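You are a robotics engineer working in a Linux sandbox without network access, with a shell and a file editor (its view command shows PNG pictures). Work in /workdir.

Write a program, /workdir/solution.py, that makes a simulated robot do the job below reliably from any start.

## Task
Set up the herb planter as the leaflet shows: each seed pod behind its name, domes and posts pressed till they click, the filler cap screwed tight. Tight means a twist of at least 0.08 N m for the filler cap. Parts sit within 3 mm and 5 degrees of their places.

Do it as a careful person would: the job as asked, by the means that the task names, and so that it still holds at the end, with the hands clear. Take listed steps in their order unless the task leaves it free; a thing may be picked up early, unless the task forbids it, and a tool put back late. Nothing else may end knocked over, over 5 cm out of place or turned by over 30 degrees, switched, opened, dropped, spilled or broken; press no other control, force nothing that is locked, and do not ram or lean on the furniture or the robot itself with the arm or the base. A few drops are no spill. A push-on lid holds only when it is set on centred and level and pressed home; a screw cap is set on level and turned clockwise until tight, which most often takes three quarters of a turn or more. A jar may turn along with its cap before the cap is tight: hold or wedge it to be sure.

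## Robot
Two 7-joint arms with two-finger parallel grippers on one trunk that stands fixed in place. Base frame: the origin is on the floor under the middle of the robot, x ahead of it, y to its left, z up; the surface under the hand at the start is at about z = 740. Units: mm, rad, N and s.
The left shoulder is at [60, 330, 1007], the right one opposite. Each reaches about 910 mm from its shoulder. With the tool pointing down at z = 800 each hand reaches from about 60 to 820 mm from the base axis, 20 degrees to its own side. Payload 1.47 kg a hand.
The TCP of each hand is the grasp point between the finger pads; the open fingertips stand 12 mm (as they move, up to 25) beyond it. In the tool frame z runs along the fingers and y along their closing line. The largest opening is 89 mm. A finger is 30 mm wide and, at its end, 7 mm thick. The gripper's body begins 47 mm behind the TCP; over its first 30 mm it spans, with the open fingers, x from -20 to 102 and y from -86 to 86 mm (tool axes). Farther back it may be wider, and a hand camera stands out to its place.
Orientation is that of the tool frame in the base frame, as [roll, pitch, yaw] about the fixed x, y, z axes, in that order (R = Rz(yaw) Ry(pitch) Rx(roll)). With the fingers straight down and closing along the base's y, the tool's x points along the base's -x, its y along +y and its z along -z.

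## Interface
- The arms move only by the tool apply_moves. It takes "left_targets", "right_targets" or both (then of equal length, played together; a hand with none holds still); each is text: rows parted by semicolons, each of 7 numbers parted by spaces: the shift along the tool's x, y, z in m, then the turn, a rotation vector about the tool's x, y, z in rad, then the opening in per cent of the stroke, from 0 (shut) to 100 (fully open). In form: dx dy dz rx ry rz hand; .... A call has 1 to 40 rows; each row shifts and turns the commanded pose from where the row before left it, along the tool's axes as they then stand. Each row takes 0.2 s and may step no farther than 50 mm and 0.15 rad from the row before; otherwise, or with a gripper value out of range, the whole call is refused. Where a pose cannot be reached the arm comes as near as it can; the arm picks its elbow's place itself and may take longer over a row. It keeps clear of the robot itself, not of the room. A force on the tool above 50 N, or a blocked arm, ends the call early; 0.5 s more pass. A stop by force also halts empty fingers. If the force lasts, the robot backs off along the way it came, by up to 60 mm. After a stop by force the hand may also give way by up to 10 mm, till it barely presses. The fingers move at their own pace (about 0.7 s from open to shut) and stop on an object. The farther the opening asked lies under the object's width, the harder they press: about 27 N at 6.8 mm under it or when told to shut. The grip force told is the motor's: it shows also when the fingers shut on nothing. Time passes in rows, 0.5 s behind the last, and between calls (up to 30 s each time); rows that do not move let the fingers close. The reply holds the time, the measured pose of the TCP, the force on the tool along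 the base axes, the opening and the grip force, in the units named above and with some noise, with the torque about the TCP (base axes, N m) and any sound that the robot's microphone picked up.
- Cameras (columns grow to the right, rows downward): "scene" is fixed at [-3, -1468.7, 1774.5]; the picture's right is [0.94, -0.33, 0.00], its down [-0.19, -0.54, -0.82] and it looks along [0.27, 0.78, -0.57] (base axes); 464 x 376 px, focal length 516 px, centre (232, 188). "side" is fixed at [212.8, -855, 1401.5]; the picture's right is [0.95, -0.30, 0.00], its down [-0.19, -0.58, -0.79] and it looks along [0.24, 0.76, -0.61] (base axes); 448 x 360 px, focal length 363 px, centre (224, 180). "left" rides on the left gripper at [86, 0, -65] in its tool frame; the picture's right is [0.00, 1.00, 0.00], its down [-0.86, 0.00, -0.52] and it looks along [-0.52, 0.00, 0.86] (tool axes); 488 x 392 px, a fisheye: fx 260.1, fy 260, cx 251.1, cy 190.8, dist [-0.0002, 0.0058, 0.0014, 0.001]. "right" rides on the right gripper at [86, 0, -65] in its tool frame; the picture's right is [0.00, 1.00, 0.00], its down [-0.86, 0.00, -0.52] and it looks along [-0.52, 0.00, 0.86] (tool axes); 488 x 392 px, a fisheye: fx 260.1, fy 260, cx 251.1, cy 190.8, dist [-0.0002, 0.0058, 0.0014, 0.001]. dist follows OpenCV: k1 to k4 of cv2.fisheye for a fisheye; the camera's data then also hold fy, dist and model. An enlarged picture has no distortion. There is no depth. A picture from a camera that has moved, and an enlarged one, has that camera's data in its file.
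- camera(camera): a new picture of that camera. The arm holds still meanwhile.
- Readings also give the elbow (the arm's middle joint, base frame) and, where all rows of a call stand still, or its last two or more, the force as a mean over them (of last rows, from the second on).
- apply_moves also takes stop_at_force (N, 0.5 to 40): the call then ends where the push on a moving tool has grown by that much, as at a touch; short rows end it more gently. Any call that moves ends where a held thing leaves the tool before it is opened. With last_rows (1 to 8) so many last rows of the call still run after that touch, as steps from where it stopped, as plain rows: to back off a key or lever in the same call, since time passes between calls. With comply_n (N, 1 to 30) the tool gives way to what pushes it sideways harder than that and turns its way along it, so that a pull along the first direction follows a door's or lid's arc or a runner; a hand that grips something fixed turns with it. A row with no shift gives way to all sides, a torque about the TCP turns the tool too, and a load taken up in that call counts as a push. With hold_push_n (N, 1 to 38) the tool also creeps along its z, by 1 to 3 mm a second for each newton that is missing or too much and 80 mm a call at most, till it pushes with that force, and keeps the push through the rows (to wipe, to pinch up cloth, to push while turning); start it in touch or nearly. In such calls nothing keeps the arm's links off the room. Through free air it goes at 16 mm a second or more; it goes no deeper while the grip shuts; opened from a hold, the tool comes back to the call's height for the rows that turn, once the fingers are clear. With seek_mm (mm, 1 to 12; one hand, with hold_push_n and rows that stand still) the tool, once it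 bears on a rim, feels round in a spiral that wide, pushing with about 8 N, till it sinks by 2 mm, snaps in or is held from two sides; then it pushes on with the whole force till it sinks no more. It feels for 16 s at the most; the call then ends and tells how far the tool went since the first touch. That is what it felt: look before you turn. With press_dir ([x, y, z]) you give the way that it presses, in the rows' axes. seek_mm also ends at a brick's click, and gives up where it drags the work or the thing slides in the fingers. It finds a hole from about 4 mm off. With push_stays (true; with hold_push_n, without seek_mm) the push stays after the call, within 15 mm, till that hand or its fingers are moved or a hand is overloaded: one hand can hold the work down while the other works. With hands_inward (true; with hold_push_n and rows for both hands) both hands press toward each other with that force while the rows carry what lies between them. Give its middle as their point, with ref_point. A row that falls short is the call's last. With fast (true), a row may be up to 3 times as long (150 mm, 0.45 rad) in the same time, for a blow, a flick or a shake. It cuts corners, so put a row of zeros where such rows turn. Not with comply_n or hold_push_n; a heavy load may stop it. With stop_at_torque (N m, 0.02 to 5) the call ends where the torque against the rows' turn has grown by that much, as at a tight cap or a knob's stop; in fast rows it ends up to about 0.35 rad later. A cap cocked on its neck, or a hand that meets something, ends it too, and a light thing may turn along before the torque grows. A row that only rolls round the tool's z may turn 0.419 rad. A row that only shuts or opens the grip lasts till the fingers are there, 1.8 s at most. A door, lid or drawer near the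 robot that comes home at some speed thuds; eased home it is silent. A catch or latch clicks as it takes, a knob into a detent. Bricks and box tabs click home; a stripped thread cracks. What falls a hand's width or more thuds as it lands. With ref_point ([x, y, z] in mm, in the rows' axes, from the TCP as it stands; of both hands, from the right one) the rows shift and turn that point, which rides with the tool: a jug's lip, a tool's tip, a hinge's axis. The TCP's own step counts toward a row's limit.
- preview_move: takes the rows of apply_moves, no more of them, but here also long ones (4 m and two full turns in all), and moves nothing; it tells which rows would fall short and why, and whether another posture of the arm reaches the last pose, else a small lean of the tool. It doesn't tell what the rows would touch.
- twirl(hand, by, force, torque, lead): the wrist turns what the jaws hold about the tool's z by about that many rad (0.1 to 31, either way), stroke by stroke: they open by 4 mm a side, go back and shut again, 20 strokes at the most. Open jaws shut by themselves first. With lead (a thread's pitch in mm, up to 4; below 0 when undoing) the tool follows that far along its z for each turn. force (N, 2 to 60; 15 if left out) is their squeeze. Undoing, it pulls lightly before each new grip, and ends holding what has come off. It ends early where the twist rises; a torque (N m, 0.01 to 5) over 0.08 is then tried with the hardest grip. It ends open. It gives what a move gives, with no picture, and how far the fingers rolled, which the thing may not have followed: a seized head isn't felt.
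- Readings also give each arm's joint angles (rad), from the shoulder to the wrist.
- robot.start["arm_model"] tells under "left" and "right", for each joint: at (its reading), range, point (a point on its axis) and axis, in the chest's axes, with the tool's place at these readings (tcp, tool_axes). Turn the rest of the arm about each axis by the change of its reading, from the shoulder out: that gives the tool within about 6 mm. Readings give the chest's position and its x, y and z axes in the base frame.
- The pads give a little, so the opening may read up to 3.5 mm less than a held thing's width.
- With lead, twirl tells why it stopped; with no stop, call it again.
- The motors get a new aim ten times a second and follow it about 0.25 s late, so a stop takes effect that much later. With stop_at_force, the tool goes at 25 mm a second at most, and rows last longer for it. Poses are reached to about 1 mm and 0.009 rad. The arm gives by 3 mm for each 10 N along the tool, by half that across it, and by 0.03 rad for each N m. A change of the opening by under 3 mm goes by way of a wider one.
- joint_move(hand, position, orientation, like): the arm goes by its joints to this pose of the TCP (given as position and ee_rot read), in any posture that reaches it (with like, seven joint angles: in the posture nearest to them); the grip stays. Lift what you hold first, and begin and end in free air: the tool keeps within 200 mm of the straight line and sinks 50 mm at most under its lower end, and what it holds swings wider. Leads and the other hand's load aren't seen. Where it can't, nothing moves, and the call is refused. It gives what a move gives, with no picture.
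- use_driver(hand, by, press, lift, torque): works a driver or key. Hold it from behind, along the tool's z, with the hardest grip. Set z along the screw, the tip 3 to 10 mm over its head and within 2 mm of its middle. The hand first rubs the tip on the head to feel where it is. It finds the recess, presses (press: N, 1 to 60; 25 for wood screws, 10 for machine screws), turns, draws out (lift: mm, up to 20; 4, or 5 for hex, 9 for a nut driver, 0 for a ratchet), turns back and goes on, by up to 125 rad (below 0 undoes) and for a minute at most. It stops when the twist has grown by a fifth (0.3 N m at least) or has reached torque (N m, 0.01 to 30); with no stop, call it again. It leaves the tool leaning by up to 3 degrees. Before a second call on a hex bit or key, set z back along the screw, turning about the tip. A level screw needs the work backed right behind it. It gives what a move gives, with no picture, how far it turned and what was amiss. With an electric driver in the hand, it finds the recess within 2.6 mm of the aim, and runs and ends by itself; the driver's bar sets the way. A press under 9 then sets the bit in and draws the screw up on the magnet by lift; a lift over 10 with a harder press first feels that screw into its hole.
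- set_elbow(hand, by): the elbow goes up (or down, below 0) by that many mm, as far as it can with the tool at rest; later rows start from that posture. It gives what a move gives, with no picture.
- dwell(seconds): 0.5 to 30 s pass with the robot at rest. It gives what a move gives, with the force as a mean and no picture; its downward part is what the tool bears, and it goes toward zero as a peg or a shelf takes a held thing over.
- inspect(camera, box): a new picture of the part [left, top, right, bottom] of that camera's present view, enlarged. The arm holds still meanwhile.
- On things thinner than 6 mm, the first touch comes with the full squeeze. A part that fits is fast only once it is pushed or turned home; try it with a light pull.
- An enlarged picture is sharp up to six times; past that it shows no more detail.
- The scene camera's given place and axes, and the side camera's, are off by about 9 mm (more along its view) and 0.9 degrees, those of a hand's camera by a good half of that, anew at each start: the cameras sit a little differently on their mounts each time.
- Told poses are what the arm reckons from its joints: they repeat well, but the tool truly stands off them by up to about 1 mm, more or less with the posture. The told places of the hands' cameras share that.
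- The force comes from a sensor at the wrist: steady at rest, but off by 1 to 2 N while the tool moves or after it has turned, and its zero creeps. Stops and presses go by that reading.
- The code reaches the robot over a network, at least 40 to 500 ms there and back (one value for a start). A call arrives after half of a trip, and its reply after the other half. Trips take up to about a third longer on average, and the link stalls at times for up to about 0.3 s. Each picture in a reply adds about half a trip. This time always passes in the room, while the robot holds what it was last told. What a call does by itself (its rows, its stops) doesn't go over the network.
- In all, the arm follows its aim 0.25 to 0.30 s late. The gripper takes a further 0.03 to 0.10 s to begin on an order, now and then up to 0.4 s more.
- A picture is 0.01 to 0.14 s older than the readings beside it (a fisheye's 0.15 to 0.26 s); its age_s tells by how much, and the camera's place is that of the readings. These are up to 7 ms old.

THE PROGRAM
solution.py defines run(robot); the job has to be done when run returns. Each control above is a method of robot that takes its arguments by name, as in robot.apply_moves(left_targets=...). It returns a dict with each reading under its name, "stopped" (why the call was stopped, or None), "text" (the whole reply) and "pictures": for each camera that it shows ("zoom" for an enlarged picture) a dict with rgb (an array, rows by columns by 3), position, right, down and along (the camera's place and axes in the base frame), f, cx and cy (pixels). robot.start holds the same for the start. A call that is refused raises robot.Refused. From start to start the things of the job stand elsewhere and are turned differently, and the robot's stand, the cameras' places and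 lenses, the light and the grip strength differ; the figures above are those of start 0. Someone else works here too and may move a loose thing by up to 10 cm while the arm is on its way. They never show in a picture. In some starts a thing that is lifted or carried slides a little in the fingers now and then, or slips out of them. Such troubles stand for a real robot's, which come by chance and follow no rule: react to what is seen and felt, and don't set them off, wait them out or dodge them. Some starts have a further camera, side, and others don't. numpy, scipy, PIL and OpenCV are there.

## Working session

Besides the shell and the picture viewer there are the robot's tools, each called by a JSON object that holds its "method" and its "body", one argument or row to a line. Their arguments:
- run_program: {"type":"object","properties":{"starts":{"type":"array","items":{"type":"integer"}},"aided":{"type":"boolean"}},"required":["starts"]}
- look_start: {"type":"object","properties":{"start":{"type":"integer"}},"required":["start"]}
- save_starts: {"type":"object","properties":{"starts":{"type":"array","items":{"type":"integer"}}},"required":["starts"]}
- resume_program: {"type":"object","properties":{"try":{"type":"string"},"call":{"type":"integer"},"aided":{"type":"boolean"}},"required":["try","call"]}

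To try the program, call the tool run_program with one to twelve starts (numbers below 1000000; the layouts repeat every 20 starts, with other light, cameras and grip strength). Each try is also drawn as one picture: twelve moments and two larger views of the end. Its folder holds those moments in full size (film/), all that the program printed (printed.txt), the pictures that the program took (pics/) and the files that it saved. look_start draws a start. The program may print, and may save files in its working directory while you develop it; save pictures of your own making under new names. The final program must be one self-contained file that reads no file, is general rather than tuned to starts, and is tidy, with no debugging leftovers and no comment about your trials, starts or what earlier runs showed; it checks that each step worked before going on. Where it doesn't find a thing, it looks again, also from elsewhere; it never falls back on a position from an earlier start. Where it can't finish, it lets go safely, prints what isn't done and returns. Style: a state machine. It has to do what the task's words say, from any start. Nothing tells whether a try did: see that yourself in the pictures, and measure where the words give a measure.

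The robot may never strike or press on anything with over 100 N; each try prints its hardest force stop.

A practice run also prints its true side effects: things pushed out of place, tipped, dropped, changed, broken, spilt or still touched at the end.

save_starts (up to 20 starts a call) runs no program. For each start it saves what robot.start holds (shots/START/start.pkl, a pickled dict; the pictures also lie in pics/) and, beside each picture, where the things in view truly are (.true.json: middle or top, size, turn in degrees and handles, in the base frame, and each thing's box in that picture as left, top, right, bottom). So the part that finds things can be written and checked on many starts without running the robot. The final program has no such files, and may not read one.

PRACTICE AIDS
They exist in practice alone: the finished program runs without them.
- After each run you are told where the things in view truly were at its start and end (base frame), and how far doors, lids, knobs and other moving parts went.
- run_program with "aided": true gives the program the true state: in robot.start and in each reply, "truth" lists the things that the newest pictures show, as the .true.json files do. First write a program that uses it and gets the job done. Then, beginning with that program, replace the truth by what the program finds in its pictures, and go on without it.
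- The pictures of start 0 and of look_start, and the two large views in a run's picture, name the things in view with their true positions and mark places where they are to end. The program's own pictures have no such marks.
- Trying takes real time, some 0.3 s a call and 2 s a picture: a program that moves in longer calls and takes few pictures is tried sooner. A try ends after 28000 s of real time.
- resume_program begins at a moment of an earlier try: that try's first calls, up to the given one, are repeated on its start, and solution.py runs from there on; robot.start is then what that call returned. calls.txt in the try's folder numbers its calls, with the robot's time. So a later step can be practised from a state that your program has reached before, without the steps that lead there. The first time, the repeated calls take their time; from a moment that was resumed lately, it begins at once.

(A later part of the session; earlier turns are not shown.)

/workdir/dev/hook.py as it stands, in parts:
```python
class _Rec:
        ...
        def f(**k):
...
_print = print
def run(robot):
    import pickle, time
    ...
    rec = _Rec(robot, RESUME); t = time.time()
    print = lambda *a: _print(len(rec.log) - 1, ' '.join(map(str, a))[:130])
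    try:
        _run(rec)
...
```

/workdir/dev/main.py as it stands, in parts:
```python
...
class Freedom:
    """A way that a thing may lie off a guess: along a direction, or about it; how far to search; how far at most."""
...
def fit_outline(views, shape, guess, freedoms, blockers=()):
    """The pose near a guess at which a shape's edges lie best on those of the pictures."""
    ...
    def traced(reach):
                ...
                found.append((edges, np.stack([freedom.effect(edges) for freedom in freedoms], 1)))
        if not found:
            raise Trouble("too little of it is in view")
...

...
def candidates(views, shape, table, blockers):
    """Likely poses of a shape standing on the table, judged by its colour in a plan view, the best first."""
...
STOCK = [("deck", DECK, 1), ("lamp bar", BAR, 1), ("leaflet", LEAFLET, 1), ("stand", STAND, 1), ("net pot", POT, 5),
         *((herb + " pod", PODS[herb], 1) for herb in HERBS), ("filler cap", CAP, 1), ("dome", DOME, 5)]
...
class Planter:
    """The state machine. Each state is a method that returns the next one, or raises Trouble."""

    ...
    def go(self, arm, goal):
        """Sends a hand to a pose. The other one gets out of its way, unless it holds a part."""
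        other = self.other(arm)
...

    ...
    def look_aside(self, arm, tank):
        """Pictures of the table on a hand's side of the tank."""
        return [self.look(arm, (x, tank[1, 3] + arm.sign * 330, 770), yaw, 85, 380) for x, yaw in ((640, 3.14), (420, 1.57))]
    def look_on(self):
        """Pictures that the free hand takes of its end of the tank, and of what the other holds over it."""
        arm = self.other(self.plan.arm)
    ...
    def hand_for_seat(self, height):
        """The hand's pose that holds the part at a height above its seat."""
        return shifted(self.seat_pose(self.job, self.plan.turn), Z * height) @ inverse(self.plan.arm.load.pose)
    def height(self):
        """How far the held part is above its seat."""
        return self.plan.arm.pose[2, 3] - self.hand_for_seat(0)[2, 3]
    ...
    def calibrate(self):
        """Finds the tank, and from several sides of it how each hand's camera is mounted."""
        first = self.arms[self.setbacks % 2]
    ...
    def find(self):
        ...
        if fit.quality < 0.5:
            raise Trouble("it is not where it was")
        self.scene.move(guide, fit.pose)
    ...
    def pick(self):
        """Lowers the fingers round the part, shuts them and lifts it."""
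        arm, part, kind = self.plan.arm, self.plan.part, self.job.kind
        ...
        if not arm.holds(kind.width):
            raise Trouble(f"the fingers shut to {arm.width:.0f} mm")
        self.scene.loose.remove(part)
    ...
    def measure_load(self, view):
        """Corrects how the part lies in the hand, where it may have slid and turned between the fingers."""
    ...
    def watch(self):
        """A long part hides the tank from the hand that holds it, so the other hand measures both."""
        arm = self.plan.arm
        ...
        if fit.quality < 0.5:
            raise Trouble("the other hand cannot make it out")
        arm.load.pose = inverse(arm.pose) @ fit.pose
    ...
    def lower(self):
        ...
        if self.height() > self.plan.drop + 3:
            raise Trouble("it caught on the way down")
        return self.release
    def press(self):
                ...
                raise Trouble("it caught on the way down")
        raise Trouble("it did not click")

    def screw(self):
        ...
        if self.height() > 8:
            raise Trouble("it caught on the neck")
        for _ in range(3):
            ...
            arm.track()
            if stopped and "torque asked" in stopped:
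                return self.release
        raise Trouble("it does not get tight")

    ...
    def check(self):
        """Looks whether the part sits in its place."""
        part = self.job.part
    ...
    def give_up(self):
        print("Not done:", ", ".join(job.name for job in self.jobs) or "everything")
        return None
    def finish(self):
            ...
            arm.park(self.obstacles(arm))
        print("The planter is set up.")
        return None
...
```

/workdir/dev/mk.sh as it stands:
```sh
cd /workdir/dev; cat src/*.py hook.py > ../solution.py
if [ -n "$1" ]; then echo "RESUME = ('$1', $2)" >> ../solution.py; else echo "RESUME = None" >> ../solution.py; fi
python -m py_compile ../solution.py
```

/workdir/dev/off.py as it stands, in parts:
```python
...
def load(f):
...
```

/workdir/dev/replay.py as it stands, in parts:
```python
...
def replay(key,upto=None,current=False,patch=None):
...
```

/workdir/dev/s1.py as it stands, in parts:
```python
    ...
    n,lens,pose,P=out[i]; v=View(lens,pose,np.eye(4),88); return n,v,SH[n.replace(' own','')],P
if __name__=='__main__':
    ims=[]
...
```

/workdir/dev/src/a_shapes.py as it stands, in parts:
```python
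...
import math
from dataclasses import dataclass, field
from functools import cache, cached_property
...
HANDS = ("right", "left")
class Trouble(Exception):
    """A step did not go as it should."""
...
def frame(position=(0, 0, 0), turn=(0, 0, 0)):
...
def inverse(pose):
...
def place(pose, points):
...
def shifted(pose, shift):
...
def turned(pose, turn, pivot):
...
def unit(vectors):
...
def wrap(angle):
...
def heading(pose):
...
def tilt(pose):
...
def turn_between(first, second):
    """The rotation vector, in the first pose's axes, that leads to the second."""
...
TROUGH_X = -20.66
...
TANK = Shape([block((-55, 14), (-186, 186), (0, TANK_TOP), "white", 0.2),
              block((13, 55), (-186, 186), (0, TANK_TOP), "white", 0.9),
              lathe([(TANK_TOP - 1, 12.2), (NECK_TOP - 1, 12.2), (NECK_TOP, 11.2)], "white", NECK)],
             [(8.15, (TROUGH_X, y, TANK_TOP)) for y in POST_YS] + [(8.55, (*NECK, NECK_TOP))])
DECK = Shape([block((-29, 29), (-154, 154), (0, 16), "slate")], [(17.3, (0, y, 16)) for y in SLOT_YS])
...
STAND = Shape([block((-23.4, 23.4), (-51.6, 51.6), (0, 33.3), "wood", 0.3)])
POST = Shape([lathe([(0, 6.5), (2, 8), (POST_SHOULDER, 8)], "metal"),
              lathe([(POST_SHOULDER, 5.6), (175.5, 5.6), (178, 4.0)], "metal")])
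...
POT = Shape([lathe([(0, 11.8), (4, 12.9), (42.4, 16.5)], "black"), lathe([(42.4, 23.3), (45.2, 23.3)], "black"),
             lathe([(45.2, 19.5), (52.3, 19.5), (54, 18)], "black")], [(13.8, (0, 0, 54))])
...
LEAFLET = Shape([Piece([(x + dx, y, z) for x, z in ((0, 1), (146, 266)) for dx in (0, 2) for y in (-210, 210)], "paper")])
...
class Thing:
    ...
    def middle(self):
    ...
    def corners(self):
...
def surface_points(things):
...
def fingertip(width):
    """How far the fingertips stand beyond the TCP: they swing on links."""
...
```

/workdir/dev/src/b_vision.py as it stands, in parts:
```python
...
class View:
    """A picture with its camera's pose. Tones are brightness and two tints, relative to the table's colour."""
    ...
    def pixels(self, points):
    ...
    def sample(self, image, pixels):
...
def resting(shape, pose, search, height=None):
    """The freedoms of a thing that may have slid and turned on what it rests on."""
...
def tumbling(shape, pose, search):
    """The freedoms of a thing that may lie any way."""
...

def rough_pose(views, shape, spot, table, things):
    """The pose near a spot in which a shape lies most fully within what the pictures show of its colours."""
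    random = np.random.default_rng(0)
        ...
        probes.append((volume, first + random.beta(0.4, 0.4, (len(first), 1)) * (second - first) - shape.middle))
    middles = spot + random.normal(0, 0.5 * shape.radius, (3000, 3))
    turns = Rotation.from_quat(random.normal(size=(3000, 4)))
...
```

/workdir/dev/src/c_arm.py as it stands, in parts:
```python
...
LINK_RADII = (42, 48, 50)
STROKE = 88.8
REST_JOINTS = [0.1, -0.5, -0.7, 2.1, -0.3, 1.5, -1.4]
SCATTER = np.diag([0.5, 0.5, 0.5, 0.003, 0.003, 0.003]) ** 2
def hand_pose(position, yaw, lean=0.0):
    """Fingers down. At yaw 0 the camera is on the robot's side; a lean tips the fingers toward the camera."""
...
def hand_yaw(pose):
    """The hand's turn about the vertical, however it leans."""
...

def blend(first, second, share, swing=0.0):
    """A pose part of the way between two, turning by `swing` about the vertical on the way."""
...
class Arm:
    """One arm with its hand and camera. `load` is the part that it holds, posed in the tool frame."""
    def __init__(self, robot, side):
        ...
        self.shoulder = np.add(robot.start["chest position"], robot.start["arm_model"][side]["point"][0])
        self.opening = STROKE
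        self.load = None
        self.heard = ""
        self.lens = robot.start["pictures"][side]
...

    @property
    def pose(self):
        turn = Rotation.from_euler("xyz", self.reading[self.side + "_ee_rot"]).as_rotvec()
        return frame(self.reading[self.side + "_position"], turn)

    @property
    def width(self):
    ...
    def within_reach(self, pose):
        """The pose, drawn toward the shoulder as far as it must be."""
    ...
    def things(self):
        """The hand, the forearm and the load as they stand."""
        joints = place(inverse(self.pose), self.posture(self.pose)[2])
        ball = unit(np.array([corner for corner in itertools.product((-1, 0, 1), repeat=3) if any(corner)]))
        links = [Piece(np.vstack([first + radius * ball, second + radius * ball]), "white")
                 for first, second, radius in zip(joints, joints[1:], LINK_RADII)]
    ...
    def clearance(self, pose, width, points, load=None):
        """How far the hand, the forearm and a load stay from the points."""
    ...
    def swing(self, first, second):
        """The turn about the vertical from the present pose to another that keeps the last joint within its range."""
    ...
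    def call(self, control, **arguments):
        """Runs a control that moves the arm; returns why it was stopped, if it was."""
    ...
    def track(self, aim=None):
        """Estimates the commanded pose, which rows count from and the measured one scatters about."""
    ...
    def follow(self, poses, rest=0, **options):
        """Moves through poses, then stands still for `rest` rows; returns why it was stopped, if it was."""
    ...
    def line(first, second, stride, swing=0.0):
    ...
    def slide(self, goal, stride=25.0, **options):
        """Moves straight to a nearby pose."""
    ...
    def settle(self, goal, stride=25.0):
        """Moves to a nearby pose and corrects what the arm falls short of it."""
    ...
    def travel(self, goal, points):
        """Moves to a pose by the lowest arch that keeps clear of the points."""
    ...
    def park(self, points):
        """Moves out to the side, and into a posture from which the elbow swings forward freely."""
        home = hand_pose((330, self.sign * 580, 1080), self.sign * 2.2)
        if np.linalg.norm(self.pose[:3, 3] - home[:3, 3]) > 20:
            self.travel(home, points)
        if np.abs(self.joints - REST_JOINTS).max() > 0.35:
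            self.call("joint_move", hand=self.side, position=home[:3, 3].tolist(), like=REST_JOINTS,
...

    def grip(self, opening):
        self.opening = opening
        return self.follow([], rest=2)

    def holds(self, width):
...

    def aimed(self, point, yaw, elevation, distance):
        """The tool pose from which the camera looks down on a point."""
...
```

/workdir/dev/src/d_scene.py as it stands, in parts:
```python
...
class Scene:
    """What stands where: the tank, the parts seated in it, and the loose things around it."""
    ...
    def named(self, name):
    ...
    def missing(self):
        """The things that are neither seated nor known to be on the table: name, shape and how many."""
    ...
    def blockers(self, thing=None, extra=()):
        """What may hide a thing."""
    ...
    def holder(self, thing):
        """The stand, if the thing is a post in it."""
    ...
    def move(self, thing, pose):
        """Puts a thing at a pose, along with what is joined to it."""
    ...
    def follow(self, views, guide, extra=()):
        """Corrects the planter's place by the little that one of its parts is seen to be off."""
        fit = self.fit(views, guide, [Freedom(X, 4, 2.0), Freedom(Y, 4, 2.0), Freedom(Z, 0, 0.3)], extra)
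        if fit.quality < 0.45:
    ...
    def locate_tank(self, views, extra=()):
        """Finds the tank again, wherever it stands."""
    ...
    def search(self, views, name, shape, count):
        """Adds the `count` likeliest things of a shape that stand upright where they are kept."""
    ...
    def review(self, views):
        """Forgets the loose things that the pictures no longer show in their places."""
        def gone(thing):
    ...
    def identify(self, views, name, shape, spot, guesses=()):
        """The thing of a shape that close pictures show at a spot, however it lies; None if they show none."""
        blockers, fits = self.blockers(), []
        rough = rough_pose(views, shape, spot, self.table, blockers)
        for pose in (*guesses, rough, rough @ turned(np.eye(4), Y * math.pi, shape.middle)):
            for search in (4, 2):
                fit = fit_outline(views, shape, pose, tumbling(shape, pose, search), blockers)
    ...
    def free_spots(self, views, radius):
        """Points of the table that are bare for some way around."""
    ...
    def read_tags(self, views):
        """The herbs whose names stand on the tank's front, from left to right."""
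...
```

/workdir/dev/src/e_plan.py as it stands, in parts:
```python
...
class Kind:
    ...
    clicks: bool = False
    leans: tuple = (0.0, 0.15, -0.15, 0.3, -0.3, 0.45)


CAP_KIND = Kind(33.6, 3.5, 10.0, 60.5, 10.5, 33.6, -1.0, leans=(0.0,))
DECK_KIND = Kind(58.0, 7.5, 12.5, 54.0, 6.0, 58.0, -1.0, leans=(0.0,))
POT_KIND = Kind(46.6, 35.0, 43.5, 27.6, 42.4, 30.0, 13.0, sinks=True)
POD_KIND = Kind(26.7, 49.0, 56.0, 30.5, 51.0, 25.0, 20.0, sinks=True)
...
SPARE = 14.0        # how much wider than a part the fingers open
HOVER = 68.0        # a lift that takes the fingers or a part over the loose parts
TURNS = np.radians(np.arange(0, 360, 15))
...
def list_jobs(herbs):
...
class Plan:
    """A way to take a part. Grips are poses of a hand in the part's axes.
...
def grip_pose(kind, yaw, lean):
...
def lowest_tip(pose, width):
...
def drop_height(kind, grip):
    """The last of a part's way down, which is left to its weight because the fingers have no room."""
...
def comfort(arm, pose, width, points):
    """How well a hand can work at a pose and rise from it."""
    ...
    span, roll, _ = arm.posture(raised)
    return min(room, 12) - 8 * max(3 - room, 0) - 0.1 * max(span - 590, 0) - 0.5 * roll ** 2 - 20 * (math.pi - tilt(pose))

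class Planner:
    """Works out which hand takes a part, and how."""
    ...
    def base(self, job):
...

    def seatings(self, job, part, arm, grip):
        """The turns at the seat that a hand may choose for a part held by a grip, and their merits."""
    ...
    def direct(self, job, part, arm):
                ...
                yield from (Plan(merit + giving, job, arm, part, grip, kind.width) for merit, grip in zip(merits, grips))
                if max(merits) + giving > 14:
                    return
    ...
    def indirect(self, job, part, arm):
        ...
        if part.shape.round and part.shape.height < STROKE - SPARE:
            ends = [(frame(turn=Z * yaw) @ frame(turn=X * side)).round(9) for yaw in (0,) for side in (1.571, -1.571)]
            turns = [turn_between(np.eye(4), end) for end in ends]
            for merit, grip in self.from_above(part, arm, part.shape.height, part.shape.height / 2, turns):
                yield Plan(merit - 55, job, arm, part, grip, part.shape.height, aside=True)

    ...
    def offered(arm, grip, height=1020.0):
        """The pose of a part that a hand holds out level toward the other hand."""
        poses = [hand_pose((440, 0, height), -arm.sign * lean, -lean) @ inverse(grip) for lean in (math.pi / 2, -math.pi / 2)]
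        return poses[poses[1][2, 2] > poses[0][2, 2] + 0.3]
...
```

```bash
cd /workdir/dev; python - <<'EOF'
def sub(f,a,b,n=1):
    s=open(f).read(); assert s.count(a)>=1,(f,a); open(f,'w').write(s.replace(a,b,n))
E='src/e_plan.py'
sub(E,'''hand_pose((440, 0, height), -arm.sign * lean, -lean)''','''hand_pose((440, 0, height), arm.sign * lean, lean)''')
sub(E,'''            ends = [(frame(turn=Z * yaw) @ frame(turn=X * side)).round(9) for yaw in (0,) for side in (1.571, -1.571)]
            turns = [turn_between(np.eye(4), end) for end in ends]
            for merit, grip in self.from_above(part, arm, part.shape.height, part.shape.height / 2, turns):
''','''            by_its_ends = TURNS[[6, 18], None] * X
            for merit, grip in self.from_above(part, arm, part.shape.height, part.shape.height / 2, by_its_ends):
''')
sub(E,'- 20 * (math.pi - tilt(pose))','- 10 * (math.pi - tilt(pose))')
sub(E,'if max(merits) + giving > 14:','if max(merits) + giving > 18 - 20 * abs(lean):')
open(E,'a').write('''
    def free_pose(self, plan, views):
        """A pose on the bare table, near the planter, in which a held part may be put down as it lay."""
        arm, part, near = plan.arm, plan.part, surface_points(self.scene.things())
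        wanted = (420, 0.3 * self.seat(plan.job)[1, 3], 0)
        for room in (35, 15):
            spots = sorted(self.scene.free_spots(views, room + 20), key=lambda spot: np.linalg.norm(spot - wanted))
            for spot, turn in itertools.product(spots[::3], TURNS[::2]):
                pose = turned(part.pose, Z * turn, part.middle)
                pose = shifted(pose, spot - (*part.middle[:2], part.corners[:, 2].min()))
                hand = pose @ inverse(arm.load.pose)
                if (comfort(arm, hand, plan.width, near[:0]) > 3 and arm.clearance(hand, plan.width + SPARE, near, arm.load) > room):
                    return pose
        raise Trouble("there is no room to put it down")
''')
D='src/d_scene.py'
sub(D,'[Freedom(X, 4, 2.0), Freedom(Y, 4, 2.0), Freedom(Z, 0, 0.3)]','[Freedom(X, 4, 2.0), Freedom(Y, 4, 2.0)]')
C='src/c_arm.py'
sub(C,'''        ball = unit(np.array([corner for corner in itertools.product((-1, 0, 1), repeat=3) if any(corner)]))
''','')
sub(C,'first + radius * ball, second + radius * ball','first + radius * BALL, second + radius * BALL')
sub(C,'''STROKE = 88.8
''','''BALL = unit(np.array([corner for corner in itertools.product((-1, 0, 1), repeat=3) if any(corner)]))
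STROKE = 88.8
''')
sub(C,'''    def grip(self, opening):
        self.opening = opening
''','''    def ease(self, goal, stride=4.0):
        """Moves to a nearby pose gently, and stops at a touch."""
        if self.slide(goal, stride, rest=1, stop_at_force=5):
            raise Trouble("the hand met something")

    def grip(self, opening):
        self.opening = min(opening, STROKE)
''')
sub(C,'''    def aimed(self,''','''    def measure_load(self):
        """Corrects how the load lies in the hand, where it may have slid and turned between the fingers."""
        part = self.held
        view = self.view(part.corners)
        x, y, z = self.pose[:3, :3].T
        pads = place(self.pose, Z * (fingertip(self.width) - 9))
        fits = []
        for play in (1, 4):
            freedoms = [Freedom(x, 3 * play, 1.5 * play), Freedom(y, 0, 0.4), Freedom(z, 3 * play, play),
                        Freedom(y, 0.06 * play, 0.015 * play ** 2, pads)]
            if not part.shape.round:
                freedoms.append(Freedom(z, 0, 0.02, pads))
            fits.append(fit_outline([view], part.shape, part.pose, freedoms))
        fit = fits[int(fits[1].quality > fits[0].quality + 0.05)]
        if fit.quality < 0.35:
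            raise Trouble("it cannot be made out between the fingers")
        self.load.pose = inverse(self.pose) @ fit.pose

    def aimed(self,''')
EOF
cat > src/f_job.py <<'EOF'


# ---------------------------------------------------------------- the state machine

CAP_TORQUE, CAP_LEAD = 0.13, 2.5
PATIENCE = 8        # setbacks that one part may have


class Planter:
    """Each state is a method that returns the next one, or raises Trouble."""

    def __init__(self, robot):
        self.arms = [Arm(robot, side) for side in HANDS]
        self.random = np.random.default_rng(0)
        self.scene = self.planner = self.plan = None
        self.jobs, self.views = [], []
        self.turn = 0.0
        self.setbacks = 0

    def run(self):
        state = self.calibrate
        while state:
            try:
                state = state()
            except (Trouble, ValueError) as trouble:
                print(f"{state.__name__}{f' ({self.plan.job.name})' if self.plan else ''}: {trouble}")
                self.setbacks += 1
                state = self.recover if self.setbacks <= PATIENCE else self.give_up

    # ---- moving and looking

    def other(self, arm):
        return next(other for other in self.arms if other is not arm)

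    def obstacles(self, arm):
        other = self.other(arm)
        return surface_points((self.scene.things() if self.scene else []) + (other.things() if other.load else []))

    def go(self, arm, goal):
        """Sends a hand to a pose. The other one gets out of its way, unless it holds a part."""
        other = self.other(arm)
        if not other.load:
            other.park(self.obstacles(other))
        if arm.twisted:
            arm.park(self.obstacles(arm))
        arm.travel(goal, self.obstacles(arm))

    def raised(self, arm, goal):
        """The pose, lifted as far as it must be for the hand to be well clear."""
        points = self.obstacles(arm)
        while arm.clearance(arm.within_reach(goal), STROKE, points, arm.load) < 25 and goal[2, 3] < 1180:
            goal = shifted(goal, Z * 15)
        return goal

    def look(self, arm, point, yaw, elevation, distance, radius=None):
        """A picture of a point, or an enlarged one of a radius about it; from a different side after each setback."""
        yaw += 0.25 * math.sin(2.4 * self.setbacks)
        arm.opening = STROKE
        self.go(arm, self.raised(arm, arm.aimed(np.asarray(point, float), arm.sign * yaw, math.radians(elevation), distance)))
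        return arm.view(radius and point + radius * BALL)

    def look_aside(self, arm, tank):
        """Pictures of the table on a hand's side of the tank."""
        return [self.look(arm, (x, tank[1, 3] + arm.sign * 330, 770), yaw, 85, 380) for x, yaw in ((640, 3.14), (420, 1.57))]

    def look_round(self, spot, shape):
        """Enlarged pictures of a spot from all sides."""
        arm = max(self.arms, key=lambda arm: arm.sign * spot[1])
        return [self.look(arm, spot, yaw, 52, 220 + shape.radius, shape.radius + 25) for yaw in (0.4, 1.9, 3.4, 4.8)]

    def look_on(self, radius=None):
        """Pictures that the free hand takes of its end of the tank, and of what the other holds over it."""
        arm = self.other(self.plan.arm)
        point = place(self.scene.tank.pose, (TROUGH_X, arm.sign * 120, 0.5 * self.plan.job.kind.seat + 40))
        return [self.look(arm, point, yaw, 48, 330, radius) for yaw in (4.4, 5.4)]

    def hand_for_seat(self, height):
        """The hand's pose that holds the part at a height above its seat."""
        return shifted(self.planner.seat(self.plan.job, self.turn), Z * height) @ inverse(self.plan.arm.load.pose)

    def height(self):
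        """How far the held part is above its seat."""
        return self.plan.arm.pose[2, 3] - self.hand_for_seat(0)[2, 3]

    def due(self):
        """The jobs of the present step, which may be done in any order."""
        return [job for job in self.jobs if job.kind is self.jobs[0].kind]

    def tick_off(self, job, part):
        job.part = part
        self.scene.seated.append(part)
        self.jobs.remove(job)
        self.plan, self.setbacks = None, 0

    # ---- states: taking stock

    def calibrate(self):
        """Finds the tank, and from several sides of it how each hand's camera is mounted."""
        first = self.arms[self.setbacks % 2]
        view = self.look(first, (520, first.sign * 60, 770), 0.3, 63, 430)
        fits = [fit_outline([view], TANK, guess, resting(TANK, guess, 14, 10.0))
                for guess in itertools.islice(candidates([view], TANK, first.table, ()), 3)]
        if max((fit.quality for fit in fits), default=0) < 0.3:
            raise Trouble("the tank is not in view")
        tank, self.views = max(fits, key=lambda fit: fit.quality).pose, []
        for arm in (first, self.other(first)):
            views = [self.look(arm, place(tank, (0, arm.sign * 60, 50)), yaw, elevation, 330)
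                     for yaw, elevation in ((0.35, 55), (1.57, 80), (3.14, 80), (4.71, 70))]
            mount, tank, quality = calibrate(views, arm.mount, tank)
            if quality < 0.8:
                raise Trouble("the pictures of the tank do not agree")
            arm.mount, arm.table = mount, tank[2, 3]
            self.views += views + self.look_aside(arm, tank)
        scene = Scene(tank)
        self.jobs = list_jobs(scene.read_tags(self.views))
        self.scene, self.planner = scene, Planner(scene, self.arms)
        for name, shape, count in scene.missing():
            scene.search(self.views, name, shape, count)
        return self.hunt

    def scan(self):
        """Takes new pictures of the whole table with both hands, and drops from the list what has gone."""
        scene, self.views, self.plan = self.scene, [], None
        for arm in sorted(self.arms, key=lambda arm: abs(arm.pose[1, 3])):
            self.views += [self.look(arm, place(scene.tank.pose, (x, arm.sign * 80, 30)), yaw, 80, 380)
                           for x, yaw in ((-80, 1.2), (80, 3.14))] + self.look_aside(arm, scene.tank.pose)
        scene.locate_tank(self.views)
        scene.review(self.views)
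        for name, shape, count in scene.missing():
            if shape in (LEAFLET, STAND, POST):
                scene.search(self.views, name, shape, count)
        return self.hunt

    def hunt(self):
        """Looks closely at the spots where missing parts may have got to."""
        scene = self.scene
        for name, shape, count in scene.missing():
            if shape in (LEAFLET, STAND):
                continue
            seats = [job.part for job in self.jobs if job.name == name and job.part]
            sightings = itertools.islice(scene.sightings(self.views, shape), count + 2)
            for spot in itertools.chain((part.middle for part in seats), sightings):
                guesses = [part.pose for part in seats if np.linalg.norm(part.middle - spot) < 20]
                if thing := scene.identify(self.look_round(spot, shape), name, shape, spot, guesses):
                    scene.loose.append(thing)
                    count -= 1
                    if not count:
                        break
        for job in self.due():
            for part in scene.named(job.name):
                if job in self.jobs and job.fastened == job.kind.fastens and self.planner.is_seated(job, part):
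                    scene.loose.remove(part)
                    self.tick_off(job, Thing(part.name, part.shape, self.planner.level(job, part)))
        return self.choose

    def choose(self):
        """Picks the part, the hand and the grip that suit best. A part that lies on the planter goes first."""
        if not self.jobs:
            return self.finish
        jobs = {job.name: job for job in reversed(self.due())}
        parts = [(job, part) for job in jobs.values() for part in self.scene.named(job.name)]
        if not parts:
            raise Trouble("not found: " + ", ".join(jobs))
        plans = [plan for job, part in parts for plan in self.planner.plans(self.planner.under(self.due(), part) or job, part)]
        if not plans:
            raise Trouble("no hand can take: " + ", ".join(jobs))
        self.plan = max(plans, key=lambda plan: plan.merit + self.setbacks * self.random.normal()
                        + 60 * (plan.part.corners[:, 2].min() > self.scene.table + 15))
        return self.find

    # ---- states: one part

    def find(self):
        """Hovers over the part and measures where it is."""
        plan = self.plan
        plan.arm.opening = plan.width + SPARE
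        self.go(plan.arm, withdrawn(plan.part.pose @ plan.grip, HOVER))
        guide = self.scene.holder(plan.part) or plan.part
        fit = self.scene.fit([plan.arm.view(guide.middle + (guide.shape.radius + 6) * BALL)], guide,
                             resting(guide.shape, guide.pose, 6, 0.3))
        if fit.quality < 0.45:
            raise Trouble("it is not where it was")
        self.scene.move(guide, fit.pose)
        return self.pick

    def pick(self):
        """Lowers the fingers round the part, shuts them and lifts it."""
        plan, arm, part = self.plan, self.plan.arm, self.plan.part
        goal = part.pose @ plan.grip
        above = withdrawn(goal, np.clip(part.corners[:, 2].max() - lowest_tip(goal, plan.width) + 4, 12, 55))
        arm.ease(above, 8)
        arm.settle(above)
        arm.ease(goal)
        self.close_on(arm, part, plan.width)
        self.scene.loose.remove(part)
        if plan.job.kind.fastens and self.planner.under([plan.job], part):
            self.turn = heading(part.pose) - heading(self.scene.tank.pose)
            return self.press if plan.job.kind.clicks else self.screw
        if stopped := arm.slide(shifted(arm.aim, Z * HOVER), 17):
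            raise Trouble(stopped)
        return self.carry

    @staticmethod
    def close_on(arm, part, width):
        arm.grip(0)
        if not arm.holds(width):
            raise Trouble(f"the fingers shut to {arm.width:.0f} mm")
        arm.load = Thing(part.name, part.shape, inverse(arm.pose) @ part.pose)
        arm.load.pose[1, 3] -= arm.load.middle[1]

    def carry(self):
        """Takes the part to just over its seat, unless it must change hands or places first."""
        plan, arm = self.plan, self.plan.arm
        if plan.next_grip is not None and not plan.aside:
            return self.offer
        turns, merits = self.planner.seatings(plan.job, plan.part, arm, inverse(arm.load.pose))
        if plan.aside or merits.max() == -np.inf:
            return self.set_aside
        swings = [arm.swing(arm.pose, self.planner.seat(plan.job, turn) @ inverse(arm.load.pose)) for turn in turns]
        self.turn = turns[np.argmax(merits - 0.7 * np.abs(swings))]
        self.go(arm, self.hand_for_seat(plan.job.kind.entry + 28))
        return self.align if plan.part.shape.round else self.watch

    def align(self):
        """Measures a small part, and what takes it, with the camera of the hand that holds it."""
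        arm, job = self.plan.arm, self.plan.job
        arm.measure_load()
        mouth = place(self.planner.seat(job), Z * job.kind.entry)
        self.scene.follow([arm.view(mouth + 45 * BALL)], self.planner.base(job), [arm.held])
        return self.approach

    def watch(self):
        """A long part hides the tank from the hand that holds it, so the other hand measures both."""
        arm = self.plan.arm
        arm.measure_load()
        views = self.look_on(radius=125)
        body, part = arm.things()
        self.scene.follow(views, self.scene.tank, (body, part))
        across, along, up = part.pose[:3, :3].T
        freedoms = [Freedom(across, 0, 1.0), Freedom(along, 8, 6.0), Freedom(up, 4, 3.0), Freedom(across, 0.04, 0.03, part.middle)]
        fit = self.scene.fit(views, part, freedoms, [body])
        if fit.quality < 0.45:
            raise Trouble("the other hand cannot make it out")
        arm.load.pose = inverse(arm.pose) @ fit.pose
        return self.approach

    def approach(self):
        kind = self.plan.job.kind
        self.plan.arm.settle(self.hand_for_seat(kind.entry + 3), 10)
        return self.screw if kind is CAP_KIND else self.press if kind.clicks else self.lower

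    def lower(self):
        arm = self.plan.arm
        drop = drop_height(self.plan.job.kind, inverse(arm.load.pose))
        stopped = arm.slide(self.hand_for_seat(drop or -2.5), 3, rest=1, stop_at_force=5)
        if not arm.holds(self.plan.width):
            raise Trouble(stopped)
        if self.height() > drop + 3:
            raise Trouble("it caught on the way down")
        return self.release

    def press(self):
        arm = self.plan.arm
        arm.heard = ""
        for depth, force in ((10, 25), (14, 38)):
            stopped = arm.slide(self.hand_for_seat(-depth), 1.5, rest=1, stop_at_force=force)
            if "snap" in arm.heard or "click" in arm.heard:
                self.plan.job.fastened = True
                return self.release
            if not arm.holds(self.plan.width):
                raise Trouble(stopped)
            if self.height() > 4:
                raise Trouble("it caught on the way down")
        raise Trouble("it did not click")

    def screw(self):
        """Sets the cap on the neck, grips it squarely if it has slid, and turns it tight."""
        arm, job = self.plan.arm, self.plan.job
        arm.slide(self.hand_for_seat(-2), 1.5, rest=1, stop_at_force=4)
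        if self.height() > 8 or not arm.holds(job.kind.width):
            raise Trouble("it caught on the neck")
        grip = inverse(arm.load.pose)
        square = grip_pose(job.kind, hand_yaw(grip), 0)
        if np.abs(place(grip, 30 * BALL) - place(square, 30 * BALL)).max() > 1.8:
            cap, arm.load = arm.held, None
            arm.grip(job.kind.width + 10)
            arm.ease(cap.pose @ square, 2)
            self.close_on(arm, cap, job.kind.width)
            arm.slide(self.hand_for_seat(-2), 1.5, rest=1, stop_at_force=4)
        for _ in range(3):
            stopped = arm.call("twirl", hand=arm.side, by=20, force=15, torque=CAP_TORQUE, lead=CAP_LEAD)
            arm.track()
            if stopped and "torque asked" in stopped:
                if self.height() < 3:
                    job.fastened = True
                    return self.release
                break
        arm.call("twirl", hand=arm.side, by=-16, force=25, lead=-CAP_LEAD)
        raise Trouble("it does not get tight")

    def release(self):
        arm, job = self.plan.arm, self.plan.job
        arm.grip(self.plan.width + 10)
        job.part, arm.load = Thing(job.name, arm.load.shape, self.planner.seat(job)), None
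        arm.slide(shifted(arm.aim, Z * HOVER), 17, rest=2)
        return self.check

    def check(self):
        """Looks whether the part sits in its place."""
        job, part = self.plan.job, self.plan.job.part
        freedoms = [Freedom(X, 2, 1.0), Freedom(Y, 2, 1.0), Freedom(Z, 8, 5.0)]
        if not part.shape.round:
            freedoms += [Freedom(Z, 0, 0.01, part.middle), Freedom(part.pose[:3, 0], 0.04, 0.03, part.middle)]
        fit = self.scene.fit([self.plan.arm.view(part.middle + (part.shape.radius + 5) * BALL)], part, freedoms)
        seen = Thing(part.name, part.shape, fit.pose)
        if fit.quality < 0.4 or not self.planner.is_seated(job, seen):
            raise Trouble("it is not seen to sit in its place")
        if part.shape is DECK:
            part.pose = self.planner.level(job, seen)
        self.tick_off(job, part)
        return self.choose

    # ---- states: a part that does not stand upright, or is out of the right hand's reach

    def offer(self):
        """Holds the part out to the other hand."""
        arm = self.plan.arm
        self.go(arm, self.raised(arm, self.planner.offered(arm, self.plan.grip) @ self.plan.grip))
        arm.measure_load()
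        return self.take_over

    def take_over(self):
        """The other hand takes the part by its top."""
        plan, giver, taker = self.plan, self.plan.arm, self.other(self.plan.arm)
        width, (body, part) = plan.job.kind.width, giver.things()
        taker.opening = width + SPARE
        self.go(taker, part.pose @ shifted(plan.next_grip, Z * HOVER))
        view = taker.view(part.middle + (part.shape.radius + 5) * BALL)
        fit = fit_outline([view], part.shape, part.pose, [Freedom(axis, 3, 1.5) for axis in (X, Y, Z)], [body])
        if fit.quality < 0.35:
            raise Trouble("the other hand cannot make it out")
        part.pose = fit.pose
        taker.settle(part.pose @ shifted(plan.next_grip, Z * 50))
        taker.ease(part.pose @ plan.next_grip)
        self.close_on(taker, part, width)
        giver.load, part.pose = None, np.eye(4)
        self.plan = Plan(0.0, plan.job, taker, part, plan.next_grip, width)
        giver.grip(plan.width + 10)
        giver.slide(giver.aim @ frame(-Z * HOVER), 17)
        return self.carry

    def put_down(self):
        arm = self.plan.arm
        goal = self.planner.free_pose(self.plan, self.views) @ inverse(arm.load.pose)
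        self.go(arm, shifted(goal, Z * HOVER))
        arm.slide(shifted(goal, -Z), 4, rest=1, stop_at_force=4)
        arm.grip(self.plan.width + 10)
        arm.load = None
        arm.slide(shifted(arm.aim, Z * HOVER), 17)

    def set_aside(self):
        """Puts the part on a free spot, to be taken anew."""
        self.put_down()
        self.setbacks += 1
        return self.scan if self.setbacks <= PATIENCE else self.give_up

    # ---- states: setbacks and the end

    def back_off(self):
        """Takes the hands a little way back from the work; a hand that holds nothing opens first."""
        for arm in self.arms:
            arm.call("dwell", seconds=1.0)
            arm.track()
            if arm.load and not arm.holds(self.plan.width):
                arm.load = None
        for arm in sorted(self.arms, key=lambda arm: bool(arm.load)) if self.plan else ():
            if arm.load:
                arm.slide(arm.within_reach(shifted(arm.aim, Z * 45)), 10, stop_at_force=15)
            elif not arm.parked:
                arm.grip(max(arm.width + 8, self.plan.width + 10))
                arm.slide(arm.within_reach(arm.aim @ frame(-Z * HOVER)), 10, stop_at_force=15)

    def recover(self):
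        """Goes on with the part that is still held, or else from a new look at the table."""
        self.back_off()
        if not (self.plan and self.plan.arm.load):
            if self.plan and self.plan.part in self.scene.loose:
                self.scene.loose.remove(self.plan.part)
            self.plan = None
            return self.scan if self.scene else self.calibrate
        if self.setbacks % 4 == 0:
            self.plan.aside = True
        elif self.plan.next_grip is None and not self.plan.aside:
            self.scene.locate_tank(self.look_on(), self.plan.arm.things())
        return self.carry

    def give_up(self):
        """Lets go of what is held, takes the hands away and tells what is left to do."""
        for step in (self.back_off, lambda: self.plan and self.plan.arm.load and self.put_down(), self.park):
            with suppress(Trouble, ValueError):
                step()
        print("Not done:", ", ".join(job.name for job in self.jobs) or "everything")
        return None

    def park(self):
        for arm in sorted(self.arms, key=lambda arm: bool(arm.load)):
            arm.park(self.obstacles(arm))

    def finish(self):
        self.park()
        print("The planter is set up.")
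        return None


def run(robot):
    Planter(robot).run()
EOF
python - <<'EOF'
def sub(f,a,b,n=1):
    s=open(f).read(); assert s.count(a)>=1,(f,a); open(f,'w').write(s.replace(a,b,n))
sub('src/a_shapes.py','from dataclasses import','from contextlib import suppress\nfrom dataclasses import')
C='src/c_arm.py'
sub(C,'''        home = hand_pose((330, self.sign * 580, 1080), self.sign * 2.2)
        if np.linalg.norm(self.pose[:3, 3] - home[:3, 3]) > 20:
            self.travel(home, points)
''','''        home = self.home
        if not self.parked:
            self.travel(home, points)
''')
sub(C,'''        self.opening = STROKE
        self.load = None
''','''        self.home = hand_pose((330, self.sign * 580, 1080), self.sign * 2.2)
        self.opening = STROKE
        self.load = None
''')
sub(C,'''    @property
    def held(self):''','''    @property
    def parked(self):
        return np.linalg.norm(self.pose[:3, 3] - self.home[:3, 3]) < 20

    @property
    def held(self):''')
sub(C,'''def blend(first''','''def withdrawn(pose, distance):
    """A hand's pose moved upward, as nearly as it can be without a shift along the closing line."""
    return shifted(pose, distance * unit(Z - pose[:3, 1] * pose[2, 1]))


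def blend(first''')
E='src/e_plan.py'
sub(E,'''    leans: tuple = (0.0, 0.15, -0.15, 0.3, -0.3, 0.45)
''','''    leans: tuple = (0.0, 0.15, -0.15, 0.3, -0.3, 0.45)

    @property
    def fastens(self):
        return self.clicks or self is CAP_KIND
''')
sub(E,'''    def seatings(self''','''    def level(self, job, part):
        """A seated part's pose, rid of any error in its height and tilt."""
        return frame((*part.middle[:2], self.seat(job)[2, 3]), Z * (heading(self.scene.tank.pose)
                     + wrap(2 * (heading(part.pose) - heading(self.scene.tank.pose))) / 2 * (not part.shape.round)))

    def under(self, jobs, part):
        """The job on whose seat a part already stands, if there is one."""
        for job in jobs:
            off = part.position - self.seat(job)[:3, 3]
            if job.name == part.name and tilt(part.pose) < 0.1 and np.hypot(*off[:2]) < 3 and off[2] < job.kind.entry - 1:
                return job
        return None

    def seatings(self''')
EOF
sh mk.sh; python -c "import tools"; python -m pyflakes main.py 2>/dev/null | head
```

```text
(no output)
```

```bash
cd /workdir/dev; cat > h1.py <<'EOF'
from replay import *
import io,contextlib,time
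def convert(m,P):
    SH={n:s for n,s,c in STOCK}
    sc=Scene(P.scene.tank.pose); sc.seated=[Thing(t.name,SH[t.name],t.pose) for t in P.scene.seated]; sc.loose=[Thing(t.name,SH[t.name],t.pose) for t in P.scene.loose]
    vs=[]
    for v in P.views:
        w=View(v.lens,v.tool,inverse(v.tool)@v.pose,v.width); w.tones=v.tones; vs.append(w)
    return sc,vs
if __name__=='__main__':
    with contextlib.redirect_stdout(io.StringIO()): m,R,P,fits,views=replay('013_start7',204)
    sc,vs=convert(m,P); pickle.dump((sc.tank.pose,[(t.name,t.pose) for t in sc.seated],[(t.name,t.pose) for t in sc.loose],[(v.lens,v.tool,v.pose,v.width,v.tones) for v in vs]),open('h1.pkl','wb'))
    print(sc.missing(),[(t.name,t.position) for t in sc.named('net pot')])
    t=time.time(); n=len(sc.loose); sc.review(vs); print('review',n,len(sc.loose),time.time()-t,sc.missing())
    for name,shape,c in sc.missing():
        t=time.time(); sp=list(itertools.islice(sc.sightings(vs,shape),3)); print(name,sp,time.time()-t)
        if sp:
            t=time.time(); near=sorted(vs,key=lambda v:np.linalg.norm(v.eye-sp[0]))[:5]; th=sc.identify(near,name,shape,sp[0]); print(th and th.pose,time.time()-t)
            save([draw(v,[(shape,th.pose,'')]) for v in near[:4]],2)
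EOF
python h1.py
```

```text
[('net pot', Shape(pieces=[<main.Piece object at 0x7f613282ea80>, <main.Piece object at 0x7f613282eb70>, <main.Piece object at 0x7f61323749f0>], holes=[(13.8, (0, 0, 54))]), 1)] []
review 15 15 0.4307234287261963 [('net pot', Shape(pieces=[<main.Piece object at 0x7f613282ea80>, <main.Piece object at 0x7f613282eb70>, <main.Piece object at 0x7f61323749f0>], holes=[(13.8, (0, 0, 54))]), 1)]
net pot [array([455.  , 290.  , 749.45]), array([320.  ,  10.  , 840.45]), array([ 315.  , -190.  ,  840.45])] 3.1459670066833496
None 0.8731653690338135Traceback (most recent call last):
  File "/workdir/dev/h1.py", line 19, in <module>
    save([draw(v,[(shape,th.pose,'')]) for v in near[:4]],2)
                         ^^^^^^^
AttributeError: 'NoneType' object has no attribute 'pose'
```

```bash
cd /workdir/dev; cat > h2.py <<'EOF'
from tools import *
import time
SH={n:s for n,s,c in STOCK}
T,se,lo,V=pickle.load(open('h1.pkl','rb')); sc=Scene(T); sc.seated=[Thing(n,SH[n],p) for n,p in se]; sc.loose=[Thing(n,SH[n],p) for n,p in lo]
vs=[]
for lens,tool,pose,w,tones in V: v=View(lens,tool,inverse(tool)@pose,w); v.tones=tones; vs.append(v)
sp=np.array([455,290,749.]); near=sorted(vs,key=lambda v:np.linalg.norm(v.eye-sp))[:4]
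r=rough_pose(near,POT,sp,sc.table,sc.blockers()); print(r)
ims=[]
fits=[r]
for pose in (r,r@turned(np.eye(4),Y*math.pi,POT.middle)):
    for s in (4,2): f=fit_outline(near,POT,pose,tumbling(POT,pose,s),sc.blockers()); pose=f.pose; print(f.quality,f.count,pose[:3,2],pose[:3,3])
    fits.append(pose)
for p in fits:
  for v in near:
    im=draw(v,[(POT,p,'')],5); c=np.int32(v.pixels(sp)*5); ims.append(np.uint8(255*(im[max(c[1]-170,0):c[1]+170,max(c[0]-170,0):c[0]+170]/255)**.7))
save(ims,4)
EOF
python h2.py
```

```text
[[ -0.74  -0.64  -0.18 462.75]
 [ -0.67   0.72   0.2  282.21]
 [  0.     0.26  -0.96 796.67]
 [  0.     0.     0.     1.  ]]
0.37954899399437037 185 [-0.31  0.19 -0.93] [465.04 283.49 795.99]
0.35998378954742416 187 [-0.33  0.17 -0.93] [465.7  283.15 796.38]
0.2527217359271289 296 [ 0.28 -0.24  0.93] [450.25 290.3  738.51]
0.25263367898215655 296 [ 0.27 -0.23  0.93] [450.16 290.   738.15]
```

View /workdir/dev/v.png

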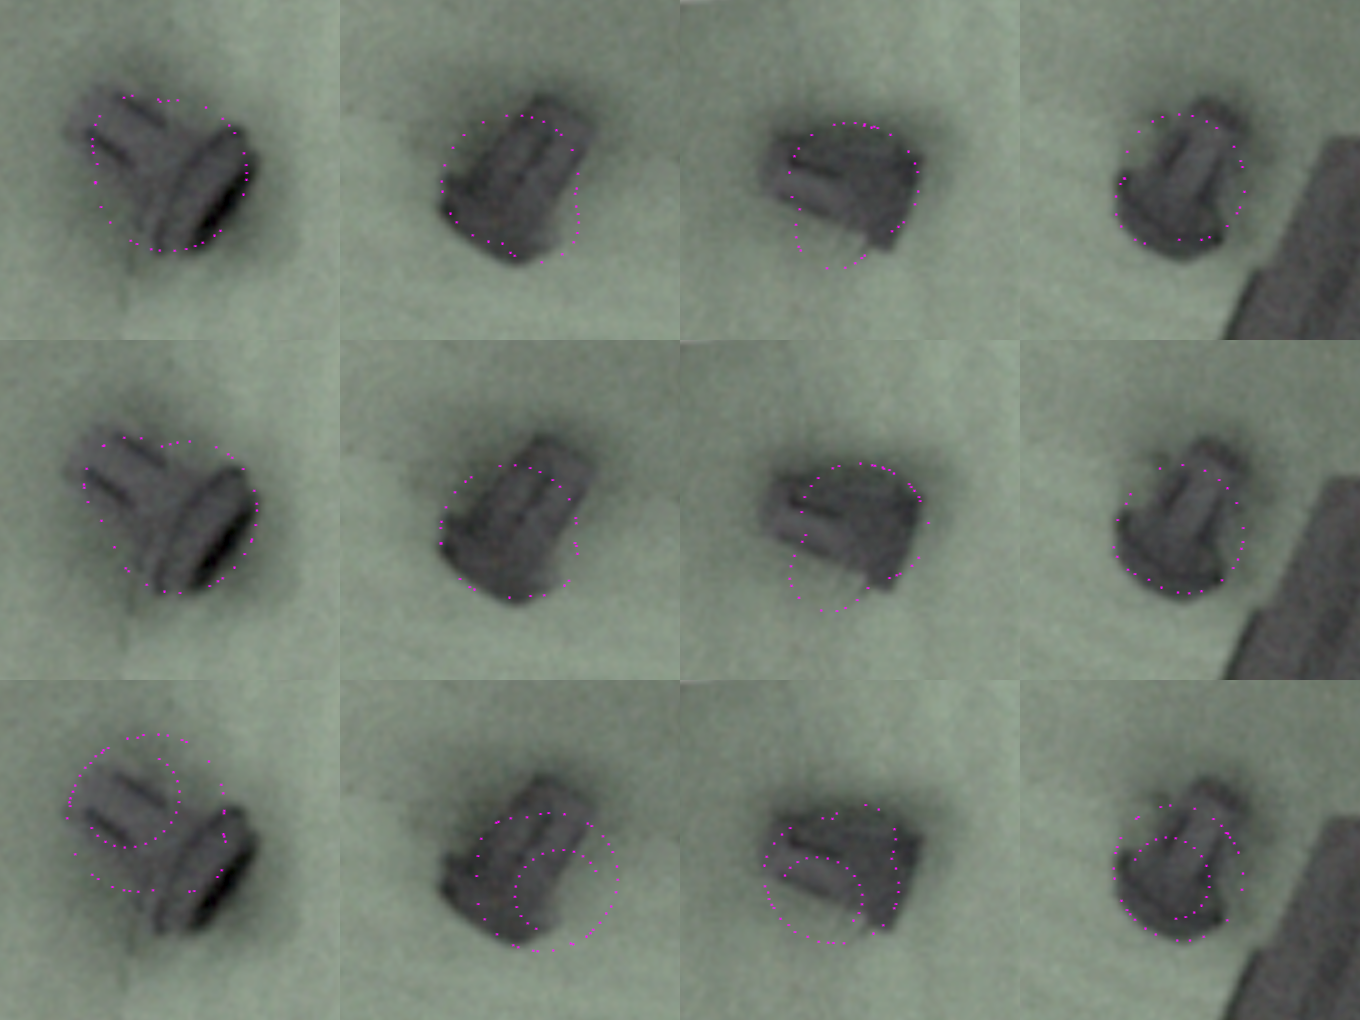

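```bash
cd /workdir/dev; python - <<'EOF'
def sub(f,a,b,n=1):
    s=open(f).read(); assert s.count(a)>=1,(f,a); open(f,'w').write(s.replace(a,b,n))
B='src/b_vision.py'
s=open(B).read(); i=s.index('    middles = spot + random.normal'); j=s.index('def calibrate(')
s=s[:i]+'''    swarms, size, kept = 24, 120, 12
    middles = spot + random.normal(0, 0.4 * shape.radius, (swarms * size, 3))
    turns = Rotation.from_quat(np.repeat(random.normal(size=(swarms, 4)), size, axis=0))
    for spread in np.geomspace(0.25 * shape.radius, 0.5, 25):
        scatter = spread * random.random((len(middles), 1))
        middles = middles + scatter * random.normal(size=middles.shape)
        turns = Rotation.from_rotvec(1.5 * scatter / shape.radius * random.normal(size=middles.shape)) * turns
        scores = sum(map_coordinates(volume, ((turns.as_matrix() @ points.T).transpose(1, 0, 2)
                                              + (middles - low).T[..., None]) / step, order=1).mean(1)
                     for volume, points in probes)
        best = np.argsort(-scores.reshape(swarms, size))[:, :kept] + size * np.arange(swarms)[:, None]
        best = np.tile(best, size // kept).ravel()
        middles, turns, scores = middles[best], turns[best], scores[best]
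    poses = []
    for best in size * np.argsort(-scores[::size]):
        found = frame(middles[best], turns[best].as_rotvec())
        for pose in (found @ frame(turn=flip * Y) @ frame(-shape.middle) for flip in (0, math.pi)):
            if all(pose[:3, 2] @ other[:3, 2] < 0.92 or np.linalg.norm(place(pose - other, shape.middle)) > 10 for other in poses):
                poses.append(pose)
    return poses[:10]


'''+s[j:]
s=s.replace('''def rough_pose(views, shape, spot, table, things):
    """The pose near a spot in which a shape lies most fully within what the pictures show of its colours."""''','''def rough_poses(views, shape, spot, table, things):
    """Poses near a spot in which a shape lies well within what the pictures show of its colours."""''')
open(B,'w').write(s)
D='src/d_scene.py'
sub(D,'''        rough = rough_pose(views, shape, spot, self.table, blockers)
        for pose in (*guesses, rough, rough @ turned(np.eye(4), Y * math.pi, shape.middle)):
            for search in (4, 2):''','''        for pose in (*guesses, *rough_poses(views, shape, spot, self.table, blockers)):
            for search in (5, 2):''')
EOF
cat > h2.py <<'EOF'
from tools import *
import time
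SH={n:s for n,s,c in STOCK}
T,se,lo,V=pickle.load(open('h1.pkl','rb')); sc=Scene(T); sc.seated=[Thing(n,SH[n],p) for n,p in se]; sc.loose=[Thing(n,SH[n],p) for n,p in lo]
vs=[]
for lens,tool,pose,w,tones in V: v=View(lens,tool,inverse(tool)@pose,w); v.tones=tones; vs.append(v)
sp=np.array([455,290,749.]); near=sorted(vs,key=lambda v:np.linalg.norm(v.eye-sp))[:4]
t=time.time(); R=rough_poses(near,POT,sp,sc.table,sc.blockers()); print(time.time()-t)
for pose in R:
    a=pose[:3,2]
    for s in (5,2): f=fit_outline(near,POT,pose,tumbling(POT,pose,s),sc.blockers()); pose=f.pose
    print(a,'%.2f'%f.quality,f.count,pose[:3,2],pose[:3,3])
print(time.time()-t)
print([ (near[0].sample(near[0].tones,near[0].pixels(place(frame((440,300,755)),[[d,d,0] for d in range(-12,13,4)]))[None]))])
EOF
python h2.py
```

```text
1.1658046245574951
[-0.17  0.19 -0.97] 0.42 189 [-0.3   0.16 -0.94] [464.28 284.32 794.87]
[ 0.17 -0.19  0.97] 0.29 298 [ 0.21 -0.19  0.96] [450.99 289.98 735.2 ]
[-0.88  0.4   0.24] 0.69 233 [-0.88  0.42  0.23] [484.33 275.44 751.27]
[ 0.88 -0.4  -0.24] 0.38 232 [ 0.77 -0.52 -0.37] [437.63 301.73 768.88]
[ 0.29  0.96 -0.03] 0.20 238 [0.41 0.91 0.07] [434.75 242.18 762.38]
[-0.29 -0.96  0.03] 0.23 222 [-0.2  -0.98 -0.09] [452.23 299.49 775.15]
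[-0.42 -0.87 -0.28] 0.25 237 [-0.39 -0.85 -0.35] [472.37 327.41 786.19]
[0.42 0.87 0.28] 0.24 240 [ 0.62  0.79 -0.05] [444.6  281.05 776.35]
[ 0.55 -0.5   0.67] 0.27 294 [ 0.43 -0.53  0.73] [445.15 304.17 747.05]
[-0.55  0.5  -0.67] 0.50 209 [-0.75  0.46 -0.48] [481.69 272.19 779.53]
2.702735185623169
[array([[[ 0.58,  0.02,  0.02],
        [ 0.21,  0.03,  0.01],
        [ 0.02, -0.01,  0.01],
        [ 0.05,  0.  ,  0.  ],
        [ 0.2 ,  0.05,  0.  ],
        [ 0.4 ,  0.07,  0.08],
        [ 0.44,  0.02,  0.06]]], dtype=float32)]
```

```bash
cd /workdir/dev; cat >> hook.py <<'EOF'

import traceback as _tb, sys as _sys
_rec0 = Planter.recover
def _dbg(self):
    return _rec0(self)
EOF
python - <<'EOF'
s=open('/workdir/dev/hook.py').read().split("\nimport traceback as _tb")[0]
s=s.replace("""    print = lambda *a: _print(len(rec.log) - 1, ' '.join(map(str, a))[:130])
""","""    def print(*a):
        import sys, traceback
        _print(len(rec.log) - 1, ' '.join(map(str, a))[:110])
        if isinstance(sys.exc_info()[1], ValueError): _print(traceback.format_exc()[-500:])
""")
open('/workdir/dev/hook.py','w').write(s)
EOF
sh mk.sh
```

```text
(no output)
```

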